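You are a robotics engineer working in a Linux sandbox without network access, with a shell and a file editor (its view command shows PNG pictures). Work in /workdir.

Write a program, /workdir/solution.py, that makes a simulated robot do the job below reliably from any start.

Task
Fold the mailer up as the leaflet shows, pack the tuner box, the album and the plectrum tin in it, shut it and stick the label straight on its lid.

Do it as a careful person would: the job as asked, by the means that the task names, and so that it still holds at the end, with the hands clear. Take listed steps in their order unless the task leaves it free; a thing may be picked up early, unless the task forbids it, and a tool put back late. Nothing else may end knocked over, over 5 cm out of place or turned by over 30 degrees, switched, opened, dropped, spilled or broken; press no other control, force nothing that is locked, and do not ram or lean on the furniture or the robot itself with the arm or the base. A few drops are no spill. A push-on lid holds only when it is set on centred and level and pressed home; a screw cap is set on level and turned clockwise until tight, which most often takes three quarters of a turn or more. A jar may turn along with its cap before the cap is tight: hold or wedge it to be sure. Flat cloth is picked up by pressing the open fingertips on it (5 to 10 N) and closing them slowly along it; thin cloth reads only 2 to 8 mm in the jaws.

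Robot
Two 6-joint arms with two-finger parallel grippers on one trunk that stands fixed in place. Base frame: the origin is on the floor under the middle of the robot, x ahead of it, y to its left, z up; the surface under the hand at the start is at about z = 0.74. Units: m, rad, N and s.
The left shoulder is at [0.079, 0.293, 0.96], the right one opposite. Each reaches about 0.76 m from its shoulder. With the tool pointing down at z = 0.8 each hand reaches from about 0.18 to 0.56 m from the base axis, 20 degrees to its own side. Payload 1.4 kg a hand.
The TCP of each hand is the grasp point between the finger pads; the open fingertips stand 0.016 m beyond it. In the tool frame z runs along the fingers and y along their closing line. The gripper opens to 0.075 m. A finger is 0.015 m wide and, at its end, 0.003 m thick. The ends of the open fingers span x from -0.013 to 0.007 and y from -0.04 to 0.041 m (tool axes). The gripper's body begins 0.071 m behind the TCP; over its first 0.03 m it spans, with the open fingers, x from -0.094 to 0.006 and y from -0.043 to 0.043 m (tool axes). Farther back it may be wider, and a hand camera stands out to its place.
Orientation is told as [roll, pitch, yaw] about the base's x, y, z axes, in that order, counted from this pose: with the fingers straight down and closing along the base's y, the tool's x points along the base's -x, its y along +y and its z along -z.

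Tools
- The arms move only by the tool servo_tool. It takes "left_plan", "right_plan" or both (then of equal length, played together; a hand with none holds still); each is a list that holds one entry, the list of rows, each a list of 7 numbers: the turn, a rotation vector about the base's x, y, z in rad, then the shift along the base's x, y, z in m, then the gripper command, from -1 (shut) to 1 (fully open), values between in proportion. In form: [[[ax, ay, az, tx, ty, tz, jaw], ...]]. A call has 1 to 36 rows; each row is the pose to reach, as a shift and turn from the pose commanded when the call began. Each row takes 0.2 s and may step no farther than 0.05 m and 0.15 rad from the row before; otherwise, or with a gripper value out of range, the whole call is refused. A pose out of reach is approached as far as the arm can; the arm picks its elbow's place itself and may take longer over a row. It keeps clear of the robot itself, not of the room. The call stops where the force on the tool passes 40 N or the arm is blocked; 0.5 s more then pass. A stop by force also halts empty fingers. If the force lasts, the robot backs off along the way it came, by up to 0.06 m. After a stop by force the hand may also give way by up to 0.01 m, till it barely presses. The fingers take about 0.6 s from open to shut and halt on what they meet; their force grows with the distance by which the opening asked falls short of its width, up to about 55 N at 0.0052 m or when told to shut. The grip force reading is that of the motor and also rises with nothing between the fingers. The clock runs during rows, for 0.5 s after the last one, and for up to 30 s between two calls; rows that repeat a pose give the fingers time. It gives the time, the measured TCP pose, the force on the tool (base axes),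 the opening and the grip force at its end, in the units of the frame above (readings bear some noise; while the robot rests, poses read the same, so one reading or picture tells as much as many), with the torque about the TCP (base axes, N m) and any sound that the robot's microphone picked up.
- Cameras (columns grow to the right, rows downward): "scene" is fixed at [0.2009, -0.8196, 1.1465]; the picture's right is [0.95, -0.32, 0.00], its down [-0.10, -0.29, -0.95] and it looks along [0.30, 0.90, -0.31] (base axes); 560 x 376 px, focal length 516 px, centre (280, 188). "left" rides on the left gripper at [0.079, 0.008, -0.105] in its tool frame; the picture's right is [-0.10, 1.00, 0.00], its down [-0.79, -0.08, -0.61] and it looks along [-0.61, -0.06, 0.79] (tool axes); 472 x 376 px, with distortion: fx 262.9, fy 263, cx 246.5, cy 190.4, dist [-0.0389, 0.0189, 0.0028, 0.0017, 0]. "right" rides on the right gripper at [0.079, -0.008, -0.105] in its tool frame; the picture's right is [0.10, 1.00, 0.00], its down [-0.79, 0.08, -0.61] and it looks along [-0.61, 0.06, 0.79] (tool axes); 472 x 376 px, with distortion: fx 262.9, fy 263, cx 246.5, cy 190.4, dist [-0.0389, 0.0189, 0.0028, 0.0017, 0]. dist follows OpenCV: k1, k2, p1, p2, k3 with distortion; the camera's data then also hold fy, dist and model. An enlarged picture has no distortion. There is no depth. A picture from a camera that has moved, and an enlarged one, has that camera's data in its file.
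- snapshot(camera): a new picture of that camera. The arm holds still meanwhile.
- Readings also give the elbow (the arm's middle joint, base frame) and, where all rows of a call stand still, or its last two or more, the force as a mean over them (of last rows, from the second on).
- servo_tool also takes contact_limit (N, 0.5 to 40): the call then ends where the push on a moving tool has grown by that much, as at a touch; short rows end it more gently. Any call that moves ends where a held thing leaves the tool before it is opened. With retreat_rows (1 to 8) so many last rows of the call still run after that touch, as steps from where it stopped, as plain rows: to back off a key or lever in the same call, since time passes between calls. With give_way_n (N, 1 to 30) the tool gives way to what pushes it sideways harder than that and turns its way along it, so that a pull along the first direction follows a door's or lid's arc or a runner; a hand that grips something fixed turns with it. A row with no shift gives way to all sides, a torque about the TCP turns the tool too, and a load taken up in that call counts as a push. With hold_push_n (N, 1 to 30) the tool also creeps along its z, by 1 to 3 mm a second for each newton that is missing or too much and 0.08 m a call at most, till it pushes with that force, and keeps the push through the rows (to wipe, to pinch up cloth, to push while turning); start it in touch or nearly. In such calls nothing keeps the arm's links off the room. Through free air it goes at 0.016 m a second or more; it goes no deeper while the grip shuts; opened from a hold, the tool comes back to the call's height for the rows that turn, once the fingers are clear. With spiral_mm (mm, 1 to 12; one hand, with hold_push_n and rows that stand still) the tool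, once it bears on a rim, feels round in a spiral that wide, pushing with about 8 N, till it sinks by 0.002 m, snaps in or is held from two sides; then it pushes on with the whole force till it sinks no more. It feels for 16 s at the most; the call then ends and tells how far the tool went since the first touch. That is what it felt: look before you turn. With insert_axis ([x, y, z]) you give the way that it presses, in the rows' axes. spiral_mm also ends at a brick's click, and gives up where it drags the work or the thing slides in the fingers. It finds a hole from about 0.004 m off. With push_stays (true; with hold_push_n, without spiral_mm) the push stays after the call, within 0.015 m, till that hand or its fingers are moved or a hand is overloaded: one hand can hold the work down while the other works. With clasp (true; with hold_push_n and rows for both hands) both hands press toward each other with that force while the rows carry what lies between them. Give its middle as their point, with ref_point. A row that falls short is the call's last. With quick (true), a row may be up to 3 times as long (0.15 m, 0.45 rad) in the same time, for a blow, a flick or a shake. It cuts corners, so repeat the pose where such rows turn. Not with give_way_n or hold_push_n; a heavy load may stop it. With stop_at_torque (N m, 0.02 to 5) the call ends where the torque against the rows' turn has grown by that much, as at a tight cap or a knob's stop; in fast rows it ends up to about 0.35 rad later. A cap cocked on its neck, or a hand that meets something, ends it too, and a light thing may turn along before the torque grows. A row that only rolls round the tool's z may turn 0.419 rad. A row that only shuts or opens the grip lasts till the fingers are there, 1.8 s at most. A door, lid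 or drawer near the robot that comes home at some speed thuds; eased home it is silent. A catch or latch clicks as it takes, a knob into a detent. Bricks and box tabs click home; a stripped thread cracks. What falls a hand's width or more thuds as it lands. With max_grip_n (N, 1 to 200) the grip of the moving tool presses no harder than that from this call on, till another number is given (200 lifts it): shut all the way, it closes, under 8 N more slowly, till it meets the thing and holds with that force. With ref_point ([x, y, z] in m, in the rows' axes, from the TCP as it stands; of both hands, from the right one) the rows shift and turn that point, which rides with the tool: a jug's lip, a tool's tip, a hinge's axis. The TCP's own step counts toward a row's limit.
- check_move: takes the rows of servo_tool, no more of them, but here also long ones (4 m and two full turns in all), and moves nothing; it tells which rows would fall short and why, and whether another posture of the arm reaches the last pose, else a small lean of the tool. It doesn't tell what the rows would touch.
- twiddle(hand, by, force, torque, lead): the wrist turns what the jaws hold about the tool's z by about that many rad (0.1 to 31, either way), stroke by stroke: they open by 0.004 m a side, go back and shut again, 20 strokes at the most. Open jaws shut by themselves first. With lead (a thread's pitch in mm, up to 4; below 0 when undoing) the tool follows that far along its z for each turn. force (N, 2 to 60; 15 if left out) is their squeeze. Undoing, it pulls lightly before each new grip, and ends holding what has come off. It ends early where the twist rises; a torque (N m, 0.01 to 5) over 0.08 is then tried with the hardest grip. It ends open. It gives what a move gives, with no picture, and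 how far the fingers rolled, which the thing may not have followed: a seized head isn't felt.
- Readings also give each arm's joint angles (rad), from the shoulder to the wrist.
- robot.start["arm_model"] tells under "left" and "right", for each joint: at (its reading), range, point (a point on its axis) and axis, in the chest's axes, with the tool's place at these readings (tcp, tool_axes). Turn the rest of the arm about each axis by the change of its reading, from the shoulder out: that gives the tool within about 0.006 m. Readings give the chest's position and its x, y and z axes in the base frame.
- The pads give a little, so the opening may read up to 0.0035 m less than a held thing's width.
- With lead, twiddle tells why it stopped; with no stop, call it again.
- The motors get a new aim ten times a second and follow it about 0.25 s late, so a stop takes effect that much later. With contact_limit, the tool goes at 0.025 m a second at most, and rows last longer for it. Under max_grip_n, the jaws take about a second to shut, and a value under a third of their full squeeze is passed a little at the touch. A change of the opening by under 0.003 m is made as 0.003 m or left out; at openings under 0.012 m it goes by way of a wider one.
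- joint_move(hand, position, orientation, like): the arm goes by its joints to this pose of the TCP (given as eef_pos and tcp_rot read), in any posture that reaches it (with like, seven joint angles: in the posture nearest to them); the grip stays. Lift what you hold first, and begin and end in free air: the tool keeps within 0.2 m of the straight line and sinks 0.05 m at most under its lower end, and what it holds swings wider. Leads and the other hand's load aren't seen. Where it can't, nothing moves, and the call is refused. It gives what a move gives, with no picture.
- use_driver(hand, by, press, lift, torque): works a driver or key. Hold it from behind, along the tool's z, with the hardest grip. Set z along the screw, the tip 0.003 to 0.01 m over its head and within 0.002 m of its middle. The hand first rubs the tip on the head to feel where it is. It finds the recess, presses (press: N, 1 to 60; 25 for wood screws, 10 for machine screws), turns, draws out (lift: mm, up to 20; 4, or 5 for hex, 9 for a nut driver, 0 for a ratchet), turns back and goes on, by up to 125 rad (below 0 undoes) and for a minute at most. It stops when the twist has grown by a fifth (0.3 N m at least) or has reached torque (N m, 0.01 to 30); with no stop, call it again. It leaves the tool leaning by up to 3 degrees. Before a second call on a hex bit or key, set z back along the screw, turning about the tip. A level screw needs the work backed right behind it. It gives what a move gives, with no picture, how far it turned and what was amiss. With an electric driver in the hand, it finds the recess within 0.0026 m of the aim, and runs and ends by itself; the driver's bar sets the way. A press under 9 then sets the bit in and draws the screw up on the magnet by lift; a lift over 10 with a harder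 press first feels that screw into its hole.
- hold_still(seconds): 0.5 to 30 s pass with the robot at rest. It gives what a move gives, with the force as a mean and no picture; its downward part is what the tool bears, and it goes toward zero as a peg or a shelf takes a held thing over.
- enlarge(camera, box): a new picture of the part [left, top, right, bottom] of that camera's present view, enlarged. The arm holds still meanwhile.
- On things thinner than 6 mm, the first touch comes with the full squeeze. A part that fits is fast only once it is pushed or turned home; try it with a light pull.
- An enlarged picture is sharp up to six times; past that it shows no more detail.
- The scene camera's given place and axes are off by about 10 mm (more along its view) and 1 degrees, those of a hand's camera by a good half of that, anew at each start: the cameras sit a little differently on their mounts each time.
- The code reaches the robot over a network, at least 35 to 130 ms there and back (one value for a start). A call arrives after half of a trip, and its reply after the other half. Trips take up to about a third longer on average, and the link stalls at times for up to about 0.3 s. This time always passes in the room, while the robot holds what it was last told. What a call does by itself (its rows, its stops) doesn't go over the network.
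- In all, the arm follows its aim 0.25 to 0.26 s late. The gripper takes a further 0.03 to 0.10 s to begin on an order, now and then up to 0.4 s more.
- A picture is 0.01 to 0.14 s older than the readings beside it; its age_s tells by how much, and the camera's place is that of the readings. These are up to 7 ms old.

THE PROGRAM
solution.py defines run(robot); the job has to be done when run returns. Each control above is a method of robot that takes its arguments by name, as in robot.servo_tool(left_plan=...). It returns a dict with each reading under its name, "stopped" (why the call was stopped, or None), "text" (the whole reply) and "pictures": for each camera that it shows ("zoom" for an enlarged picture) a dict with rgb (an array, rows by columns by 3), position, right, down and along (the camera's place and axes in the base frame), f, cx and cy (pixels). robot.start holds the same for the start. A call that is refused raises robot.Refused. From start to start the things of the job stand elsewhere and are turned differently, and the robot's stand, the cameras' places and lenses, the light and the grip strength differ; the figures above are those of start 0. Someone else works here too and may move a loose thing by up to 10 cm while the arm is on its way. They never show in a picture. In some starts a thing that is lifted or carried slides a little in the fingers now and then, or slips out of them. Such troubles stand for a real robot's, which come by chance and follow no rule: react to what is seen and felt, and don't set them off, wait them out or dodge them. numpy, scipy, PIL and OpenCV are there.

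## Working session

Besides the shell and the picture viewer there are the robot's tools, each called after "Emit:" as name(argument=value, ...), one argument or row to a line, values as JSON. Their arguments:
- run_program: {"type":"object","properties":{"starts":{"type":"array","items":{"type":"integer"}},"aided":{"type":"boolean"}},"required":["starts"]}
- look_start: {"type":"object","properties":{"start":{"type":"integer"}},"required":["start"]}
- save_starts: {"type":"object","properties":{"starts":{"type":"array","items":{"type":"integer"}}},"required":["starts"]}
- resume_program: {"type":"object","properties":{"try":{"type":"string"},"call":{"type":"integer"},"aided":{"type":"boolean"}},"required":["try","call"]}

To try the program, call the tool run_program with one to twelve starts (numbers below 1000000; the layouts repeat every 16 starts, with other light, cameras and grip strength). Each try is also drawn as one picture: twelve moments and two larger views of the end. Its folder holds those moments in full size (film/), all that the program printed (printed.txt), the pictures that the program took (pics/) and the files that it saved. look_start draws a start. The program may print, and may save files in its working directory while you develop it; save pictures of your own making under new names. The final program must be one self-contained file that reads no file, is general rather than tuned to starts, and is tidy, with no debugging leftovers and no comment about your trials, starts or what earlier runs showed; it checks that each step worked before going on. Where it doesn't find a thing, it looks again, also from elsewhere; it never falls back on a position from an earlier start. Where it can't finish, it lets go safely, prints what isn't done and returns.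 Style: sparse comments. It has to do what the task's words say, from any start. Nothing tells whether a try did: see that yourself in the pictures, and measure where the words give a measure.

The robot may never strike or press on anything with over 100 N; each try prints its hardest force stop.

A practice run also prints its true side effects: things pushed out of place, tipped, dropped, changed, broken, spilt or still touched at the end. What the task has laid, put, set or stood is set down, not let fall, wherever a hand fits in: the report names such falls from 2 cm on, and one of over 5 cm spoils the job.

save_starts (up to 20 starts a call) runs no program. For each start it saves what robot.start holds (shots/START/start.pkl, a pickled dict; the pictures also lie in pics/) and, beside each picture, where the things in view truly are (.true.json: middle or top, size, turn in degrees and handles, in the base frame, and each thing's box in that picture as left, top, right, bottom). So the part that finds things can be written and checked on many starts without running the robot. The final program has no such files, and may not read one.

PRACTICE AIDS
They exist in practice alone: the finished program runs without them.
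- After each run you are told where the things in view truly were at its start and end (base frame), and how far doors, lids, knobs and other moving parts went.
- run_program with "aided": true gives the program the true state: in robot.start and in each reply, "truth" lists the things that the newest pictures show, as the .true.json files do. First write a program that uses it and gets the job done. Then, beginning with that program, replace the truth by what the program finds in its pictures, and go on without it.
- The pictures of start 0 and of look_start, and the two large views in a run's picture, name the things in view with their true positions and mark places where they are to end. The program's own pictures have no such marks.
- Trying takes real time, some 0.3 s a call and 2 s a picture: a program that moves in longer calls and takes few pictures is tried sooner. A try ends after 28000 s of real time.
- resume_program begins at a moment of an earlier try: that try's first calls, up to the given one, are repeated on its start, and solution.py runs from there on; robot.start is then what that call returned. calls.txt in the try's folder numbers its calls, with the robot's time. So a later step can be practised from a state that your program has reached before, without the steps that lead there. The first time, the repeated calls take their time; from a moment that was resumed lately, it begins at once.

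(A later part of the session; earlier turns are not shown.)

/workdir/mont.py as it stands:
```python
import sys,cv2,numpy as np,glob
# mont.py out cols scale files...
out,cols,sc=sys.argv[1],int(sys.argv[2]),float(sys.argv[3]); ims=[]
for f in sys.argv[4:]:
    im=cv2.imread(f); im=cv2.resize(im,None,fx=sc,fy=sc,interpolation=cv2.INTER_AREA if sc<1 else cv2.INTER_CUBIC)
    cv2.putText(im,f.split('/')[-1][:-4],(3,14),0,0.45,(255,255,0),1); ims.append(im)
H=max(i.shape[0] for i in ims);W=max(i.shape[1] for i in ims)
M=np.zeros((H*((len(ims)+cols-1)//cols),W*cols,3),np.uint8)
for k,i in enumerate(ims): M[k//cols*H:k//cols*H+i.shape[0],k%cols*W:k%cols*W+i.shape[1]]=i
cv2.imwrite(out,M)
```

View /workdir/pics/m.png

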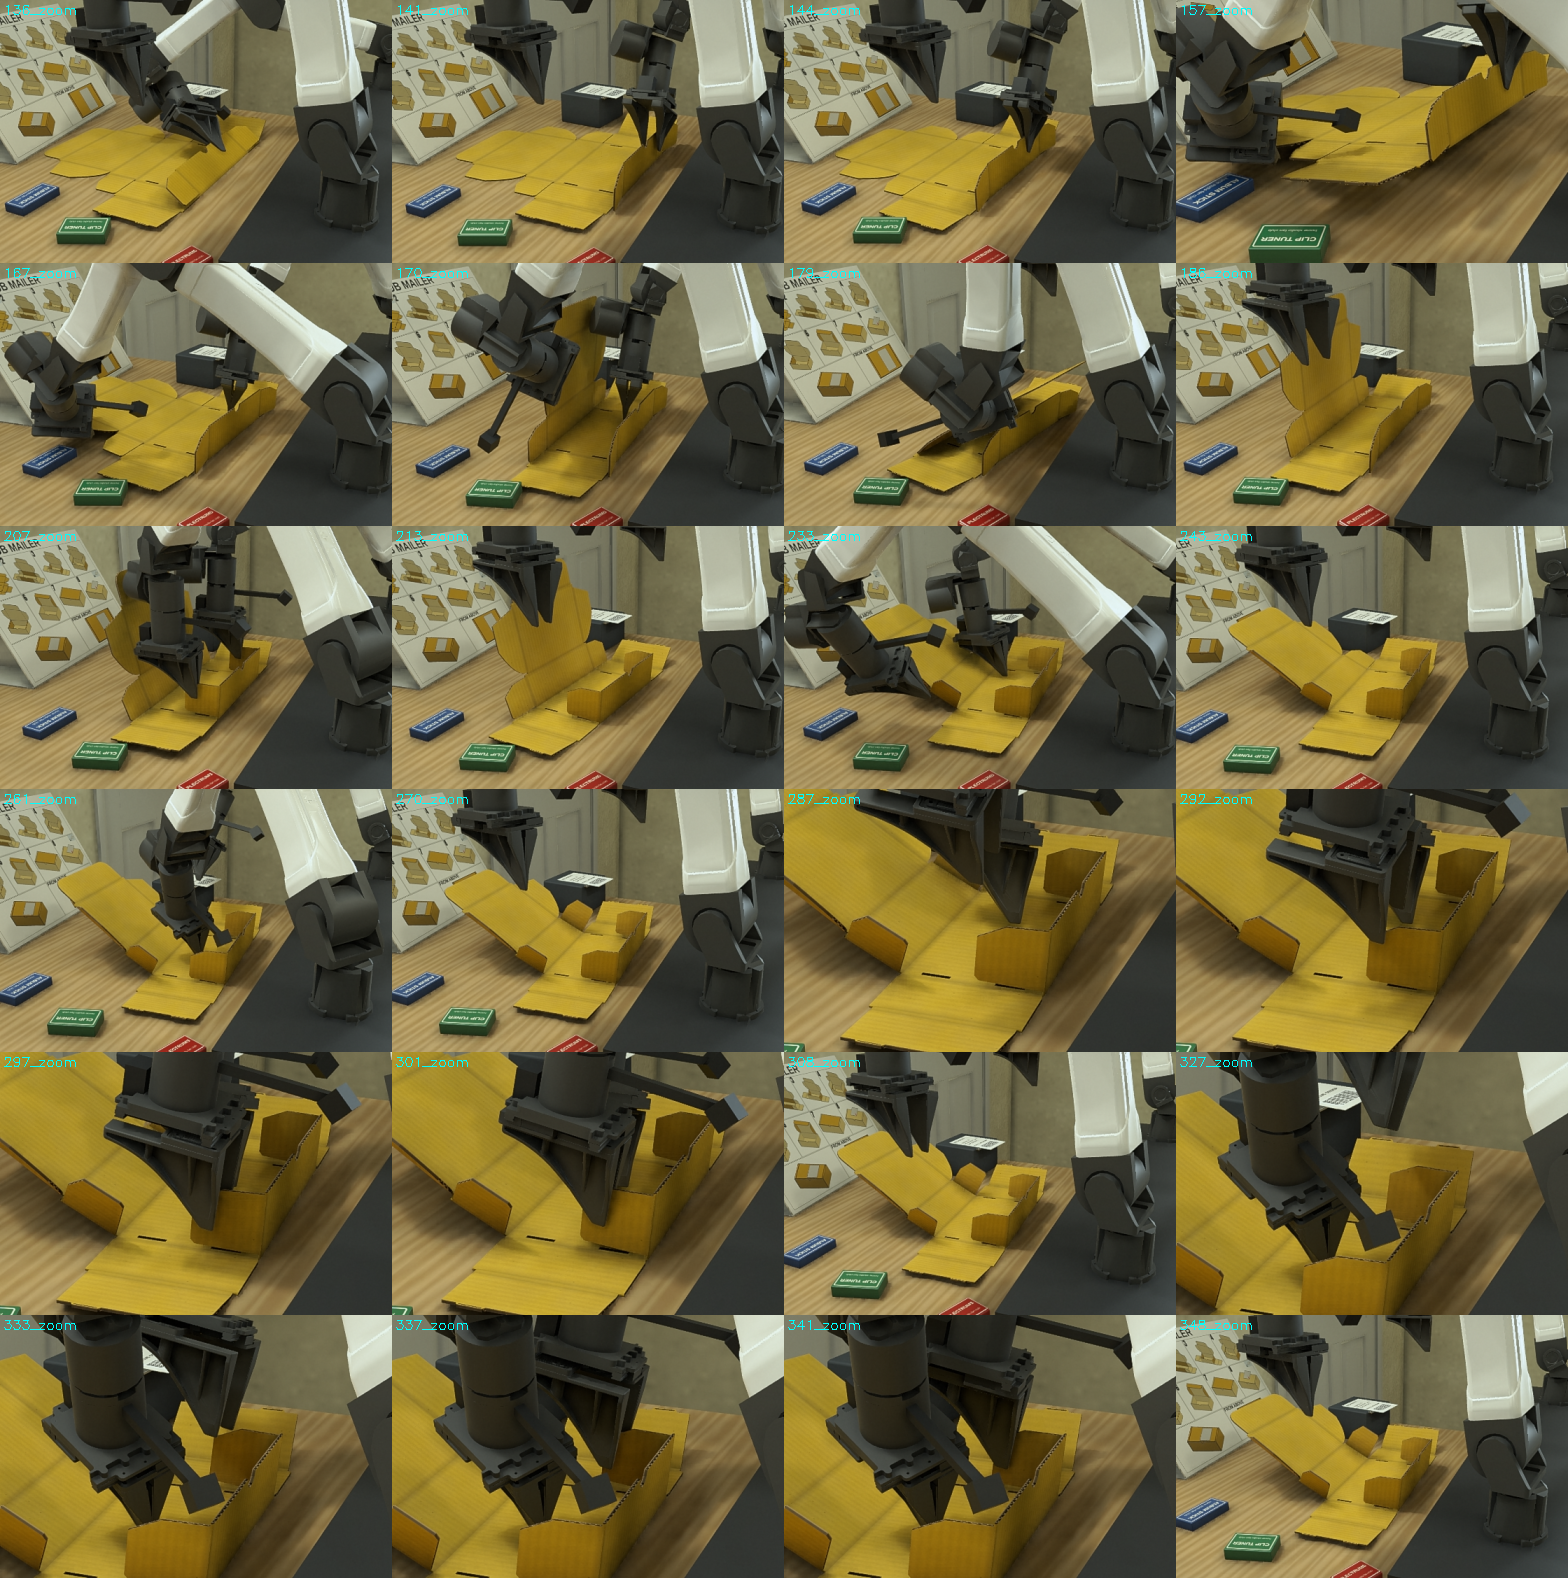

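```bash
cd /workdir && ls && wc -l src/*.py && cat mk.sh last.sh
```

```text
__pycache__
exp
last.sh
lay.py
lib.py
mk.sh
mont.py
pics
runs
shots
solution.py
src
srcs
start0
t.py
t1.py
top.py
top2.py
   91 src/base.py
  109 src/dev.py
  109 src/fit.py
  192 src/folds.py
  124 src/hands.py
  124 src/job.py
  212 src/motion.py
  200 src/plan.py
  300 src/vision.py
  152 src/world.py
 1613 total
#!/bin/bash
# mk.sh exp.py [runs/NNN_startS/name.state]
cd /workdir; cat $(cat srcs) $1 > solution.py
if [ -n "$2" ]; then python3 -c "
import base64,zlib,pickle,sys
d=open('$2','rb').read(); print('STATE=',repr(base64.b64encode(zlib.compress(d)).decode())); print('resume at call',pickle.loads(d)['n'],file=sys.stderr)" >> solution.py; fi
python3 -m py_compile /workdir/solution.py
#!/bin/bash
# last.sh cols scale [pattern] : log and montage of the newest run
R=${R:-$(ls -dt /workdir/runs/*/ | head -1)}; echo $R; [ -z "$Q" ] && cut -c1-${W:-260} $R/log.txt | tail -${N:-60}; tail -5 $R/printed.txt | cut -c1-300
python3 /workdir/mont.py /workdir/pics/m.png ${1:-3} ${2:-0.8} $(ls $R/pics/*.png | grep -v /000_ | grep -E "${3:-.}" | tail -${K:-12})
```

```bash
cd /workdir && cat src/base.py src/motion.py
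```

```text
import re

import numpy as np
import cv2
from scipy.spatial.transform import Rotation as Rot
from scipy.optimize import least_squares

X, Y, Z = np.eye(3)
DOWN = np.diag([-1.0, 1.0, -1.0])
D = np.pi / 180


def rv(v):
    return cv2.Rodrigues(np.asarray(v, float))[0]


def logr(R):
    return Rot.from_matrix(R).as_rotvec()


def unit(v):
    v = np.asarray(v, float)
    return v / np.linalg.norm(v)


def pose(R, p):
    T = np.eye(4)
    T[:3, :3], T[:3, 3] = R, p
    return T


def inv(T):
    return pose(T[:3, :3].T, -T[:3, :3].T @ T[:3, 3])


def app(T, P):
    return np.asarray(P, float) @ T[:3, :3].T + T[:3, 3]


def turn(axis, point, angle):
    R = rv(np.asarray(axis, float) * angle)
    return pose(R, np.asarray(point, float) - R @ point)


class Chain:
    """Forward and inverse kinematics of one arm."""

    def __init__(self, model, chest):
        self.idx = [i for i, a in enumerate(model["axis"]) if np.linalg.norm(a) > 0.5]
        self.axis = [unit(model["axis"][i]) for i in self.idx]
        self.point = [np.array(model["point"][i]) + chest for i in self.idx]
        self.q0 = np.array(model["at"])[self.idx]
        self.lo, self.hi = np.array(model["range"])[self.idx].T
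        U, _, V = np.linalg.svd(np.array(model["tool_axes"]).T)
        self.T0 = pose(U @ V, np.array(model["tcp"]) + chest)

    def fk(self, q, jac=False):
        T, axes, points = np.eye(4), [], []
        for a, p, d in zip(self.axis, self.point, q - self.q0):
            axes.append(T[:3, :3] @ a)
            points.append(app(T, p))
            T = T @ turn(a, p, d)
        T = T @ self.T0
        if not jac:
            return T
        axes, points = np.array(axes), np.array(points)
        return T, np.vstack([np.cross(axes, T[:3, 3] - points).T, axes.T]), points

    def batch(self, Q):
        """Turns, tip places, joint points and joint axes for many postures."""
        R, t, points, axes = np.eye(3)[None], np.zeros((len(Q), 3)), [], []
        for a, p, d in zip(self.axis, self.point, (Q - self.q0).T[..., None, None]):
            K = np.array([[0, -a[2], a[1]], [a[2], 0, -a[0]], [-a[1], a[0], 0]])
            points.append(R @ p + t)
            R = R @ (np.eye(3) + np.sin(d) * K + (1 - np.cos(d)) * (K @ K))
            axes.append(R @ a)
            t = points[-1] - R @ p
        return R @ self.T0[:3, :3], R @ self.T0[:3, 3] + t, np.stack(points, 1), np.stack(axes, 1)

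    def ik(self, T, q=None, margin=0.03):
        q = (self.q0 if q is None else q).copy()
        w = np.array([1, 1, 1, 0.2, 0.2, 0.2])
        for _ in range(60):
            F, J, _ = self.fk(q, True)
            e = w * np.r_[T[:3, 3] - F[:3, 3], logr(T[:3, :3] @ F[:3, :3].T)]
            if np.linalg.norm(e) < 2e-5:
                break
            J = J * w[:, None]
            dq = np.linalg.solve(J.T @ J + (1e-5 + 0.02 * np.linalg.norm(e)) * np.eye(6), J.T @ e)
            q = np.clip(q + dq / max(1, np.abs(dq).max() / 0.4), self.lo + margin, self.hi - margin)
        return q, np.linalg.norm(e)


SIDES = ("left", "right")
LAG = np.array([0.006, 0.028, 0.019, 0.025, 0.021, 0.020])  # rad a joint trails by friction
KP = np.array([80.0, 80.0, 80.0, 10.0, 10.0, 10.0])  # N m / rad
SAG = np.array([0, 0, 0.14, 0.33, 0.06, 0]) * D  # rad / N m
FLEX = np.array([0.12, 0.1, 0.08, 0.25, 0.4, 0]) * D  # rad / N m under a push
LASH = np.array([0.13, 0.1, 0.06, 0.1, 0.12, 0.25]) * D
TIP = 0.016
NO_PUSH = np.zeros(3)


def tool(z, x, p):
    """Fingertip pose at p with the fingers along z and the camera's side toward x."""
    z = unit(z)
    x = unit(np.asarray(x, float) - z * np.dot(x, z))
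    return pose(np.c_[x, np.cross(z, x), z], p)


def shift(T, d):
    return pose(T[:3, :3], T[:3, 3] + d)


def blend(A, B, t):
    w = logr(B[:3, :3] @ A[:3, :3].T)
    return pose(rv(w * t) @ A[:3, :3], A[:3, 3] + t * (B[:3, 3] - A[:3, 3]))


def gap(A, B):
    return np.linalg.norm(A[:3, 3] - B[:3, 3]), np.linalg.norm(logr(A[:3, :3] @ B[:3, :3].T))


TO_TIP = pose(np.eye(3), [0, 0, TIP])


class Arm:
    """One arm. Poses are those of the fingertips; at and goal are true ones, cmd is the motors' own."""

    def __init__(self, name, start):
        self.name = name
        self.side = 1 if name == "left" else -1
        self.chain = Chain(start["arm_model"][name], np.array(start["chest position"]))
        self.chain.T0 = self.chain.T0 @ TO_TIP
        self.zero = np.zeros(6)  # joint zero errors
        self.mount = np.zeros(6)  # camera mount error
        self.lead = np.zeros(6)  # how far each joint's friction is taken up, -1 to 1
        self.push = NO_PUSH
        self.lever = np.zeros(3)  # where on the hand the push acts
        self.read(start)
        self.opening = self.width
        self.rebase()

    def bend(self, q, lead):
        """What sag and backlash add to the joint readings."""
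        T, J, p = self.chain.fk(q, True)
        masses = [(1.0, (p[2] + p[3]) / 2, 3), (0.5, p[4], 4), (0.4, p[5], 5), (0.7, app(T, [-0.04, 0, -0.12]), 6)]
        load = [sum(m * 9.8 * np.cross(c - p[j], -Z) @ J[3:, j] for m, c, k in masses if k > j) for j in range(6)]
        return SAG * load - LASH * np.clip(lead, -1, 1) - FLEX * self.torques(T, J)

    def torques(self, T, J):
        return J.T @ np.r_[self.push, np.cross(T[:3, :3] @ self.lever, self.push)]

    def read(self, r):
        R = Rot.from_euler("xyz", r[self.name + "_tcp_rot"]).as_matrix() @ DOWN
        self.reported = pose(R, r[self.name + "_eef_pos"]) @ TO_TIP
        q = np.array(r[self.name + "_joint angles"])[self.chain.idx]
        self.q_motor = self.chain.ik(self.reported, q, 0)[0]
        self.q = self.q_motor + self.zero + self.bend(self.q_motor, self.lead)
        self.at = self.chain.fk(self.q)
        self.force = np.array(r[self.name + "_ft_force"])
        self.width = r[self.name + "_width"]

    def rebase(self, cmd=None):
        self.cmd, self.goal, self.q_goal = self.reported if cmd is None else cmd, self.at, self.q
        self.lead, self.push = np.zeros(6), NO_PUSH

    def rest(self, keep_turn=True):
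        """Takes the place where the tips have met something as the goal."""
        self.goal = pose((self.goal if keep_turn else self.at)[:3, :3], self.at[:3, 3])
        self.q_goal, self.lead = self.chain.ik(self.goal, self.q)[0], np.zeros(6)

    def command(self, T, push):
        """The command that brings the tips to T, allowing for friction and for the push wanted."""
        q, _ = self.chain.ik(T, self.q_goal)
        self.lead = np.clip(self.lead + (q - self.q_goal) / 0.003, -1, 1)
        self.goal, self.q_goal, self.push = T, q, push
        return self.aim()

    def aim(self):
        T, J, _ = self.chain.fk(self.q_goal, True)
        q = self.q_goal - self.zero - self.bend(self.q_goal, self.lead) + LAG * self.lead + self.torques(T, J) / KP
        return self.chain.fk(np.clip(q, self.chain.lo + 0.015, self.chain.hi - 0.015))

    def correction(self):
        e = np.clip(self.q_goal - self.q, -0.03, 0.03)
        ahead = self.lead * LAG
        new = np.where(e * ahead > 0, ahead + e, np.sign(e) * LAG * 0.8)
        self.lead = np.where(np.abs(e) > [0.0012, 0.002, 0.002, 0.004, 0.004, 0.008], new, ahead) / LAG
        return self.aim()

    def solids(self, q=None, width=None):
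        """Convex pieces that make up the hand, then those of the arm."""
        T, _, p = self.chain.fk(self.q if q is None else q, True)
        hand = [app(T, s) for s in hand_solids(self.width if width is None else width)]
        links = [(p[0] - 0.03 * Z, p[1], 0.05), (p[1], p[2], 0.045), (p[2], p[3], 0.045), (p[3], p[4], 0.042), (p[4], p[5], 0.04)]
        return hand, [np.vstack([a + r * BALL, b + r * BALL]) for a, b, r in links]


def slab(x0, x1, y0, y1, z):
    return [(x, y, z) for x in (x0, x1) for y in (y0, y1)]


BALL = np.array([unit(np.subtract(p, 1)) for p in np.ndindex(3, 3, 3) if p != (1, 1, 1)])
FINGER = [(0, -0.006, 0.003), (-0.027, -0.031, 0.008), (-0.051, -0.052, 0.018), (-0.067, -0.094, 0.026), (-0.085, -0.094, 0.029)]


def hand_solids(width):
    out = []
    for s in (-1, 1):
        cuts = [slab(x, 0.006, s * width / 2, s * (width / 2 + t), z) for z, x, t in FINGER]
        out += [a + b for a, b in zip(cuts, cuts[1:])]
    half = max(0.046, width / 2 + 0.03)
    out.append(slab(-0.098, 0.006, -half, half, -0.085) + slab(-0.098, 0.006, -0.046, 0.046, -0.11))
    out.append(slab(-0.095, -0.014, -0.03, 0.03, -0.11) + slab(-0.075, -0.014, -0.03, 0.03, -0.17))
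    out.append(slab(-0.02, 0.11, -0.02, 0.02, -0.115) + slab(-0.02, 0.11, -0.02, 0.02, -0.15))
    return [np.array(s) for s in out]


class Way:
    """A waypoint: pose, jaw opening and push on the surroundings; None keeps the last."""

    def __init__(self, T=None, opening=None, push=None, speed=0.03):
        self.T, self.opening, self.push, self.speed = T, opening, push, speed


class Body:
    """Both arms, moved by waypoints."""

    def __init__(self, robot):
        self.robot = robot
        self.arms = {h: Arm(h, robot.start) for h in SIDES}
        self.left, self.right = self.arms["left"], self.arms["right"]
        self.reply = robot.start

    def send(self, rows, **options):
        count = len(next(iter(rows.values())))
        for a in range(0, count, 36):
            plans, first = {}, {h: self.arms[h].cmd for h in rows}
            for h, part in rows.items():
                arm, part = self.arms[h], part[a:a + 36]
                C = arm.cmd @ inv(TO_TIP)
                plans[h + "_plan"] = [[
                    [*map(float, logr(T[:3, :3] @ C[:3, :3].T)), *map(float, (T @ inv(TO_TIP) - C)[:3, 3]),
                     float(np.clip(w / 0.0375 - 1, -1, 1))] for T, w in part]]
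                arm.cmd = part[-1][0]
            self.reply = self.robot.servo_tool(**plans, **options)
            for arm in self.arms.values():
                arm.read(self.reply)
            short = re.findall(r"(left|right) hand out of reach.*?\(row (\d+):.*?short by ([\d.]+) m", self.reply["text"])
            if self.reply["stopped"]:
                for h in rows:
                    self.arms[h].rebase()
                return False
            if short:
                k = min(int(row) for _, row, _ in short)
                for h in rows:
                    A, B = (first[h], *[T for T, _ in rows[h][a:]])[k - 1:k + 1]
                    left = sum(float(d) for g, row, d in short if g == h and int(row) == k)
                    self.arms[h].rebase(blend(B, A, min(1.0, left / (gap(A, B)[0] + 1e-6))))
                return False
        return True

    def play(self, rows, **options):
        """Sends commands, with rows put in where a step would be too long."""
        last = {h: self.arms[h].cmd for h in rows}
        out = {h: [] for h in rows}
        for i in range(len(next(iter(rows.values())))):
            steps = [gap(last[h] @ inv(TO_TIP), rows[h][i][0] @ inv(TO_TIP)) for h in rows]
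            n = int(max(max(d / 0.047, a / 0.14) for d, a in steps)) + 1
            for h in rows:
                T, w = rows[h][i]
                out[h] += [(blend(last[h], T, (k + 1) / n), w) for k in range(n)]
                last[h] = T
        return self.send(out, **options)

    def move(self, ways, hold=0, **options):
        """ways maps arms to waypoints; the arms' n-th waypoints are reached together."""
        ways = {a: w if isinstance(w, list) else [w] for a, w in ways.items()}
        rows = {a.name: [] for a in ways}
        for i in range(max(map(len, ways.values()))):
            legs, n = {}, 1
            for a, ws in ways.items():
                w = ws[i] if i < len(ws) else Way()
                T = a.goal if w.T is None else w.T
                push = a.push if w.push is None else np.asarray(w.push, float)
                d, ang = gap(a.goal, T)
                n = max(n, int(np.ceil(max(d / w.speed, ang / 0.12, np.linalg.norm(push - a.push) / 3) - 1e-6)))
                legs[a] = (a.goal, T, a.push, push, a.opening)
                a.opening = a.opening if w.opening is None else w.opening
            for a, (A, B, f, g, was) in legs.items():
                for t in np.arange(1, n + 1) / n:
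                    rows[a.name].append((a.command(blend(A, B, t), f + t * (g - f)), was + t * (a.opening - was)))
        for h in rows:
            rows[h] += rows[h][-1:] * hold
        return self.play(rows, **options)

    def settle(self, *arms, tol=0.0012, tries=3):
        for _ in range(tries):
            off = [a for a in arms if gap(a.at, a.goal)[0] > tol]
            if not off:
                break
            self.play({a.name: [(a.correction(), a.opening)] for a in off})
```

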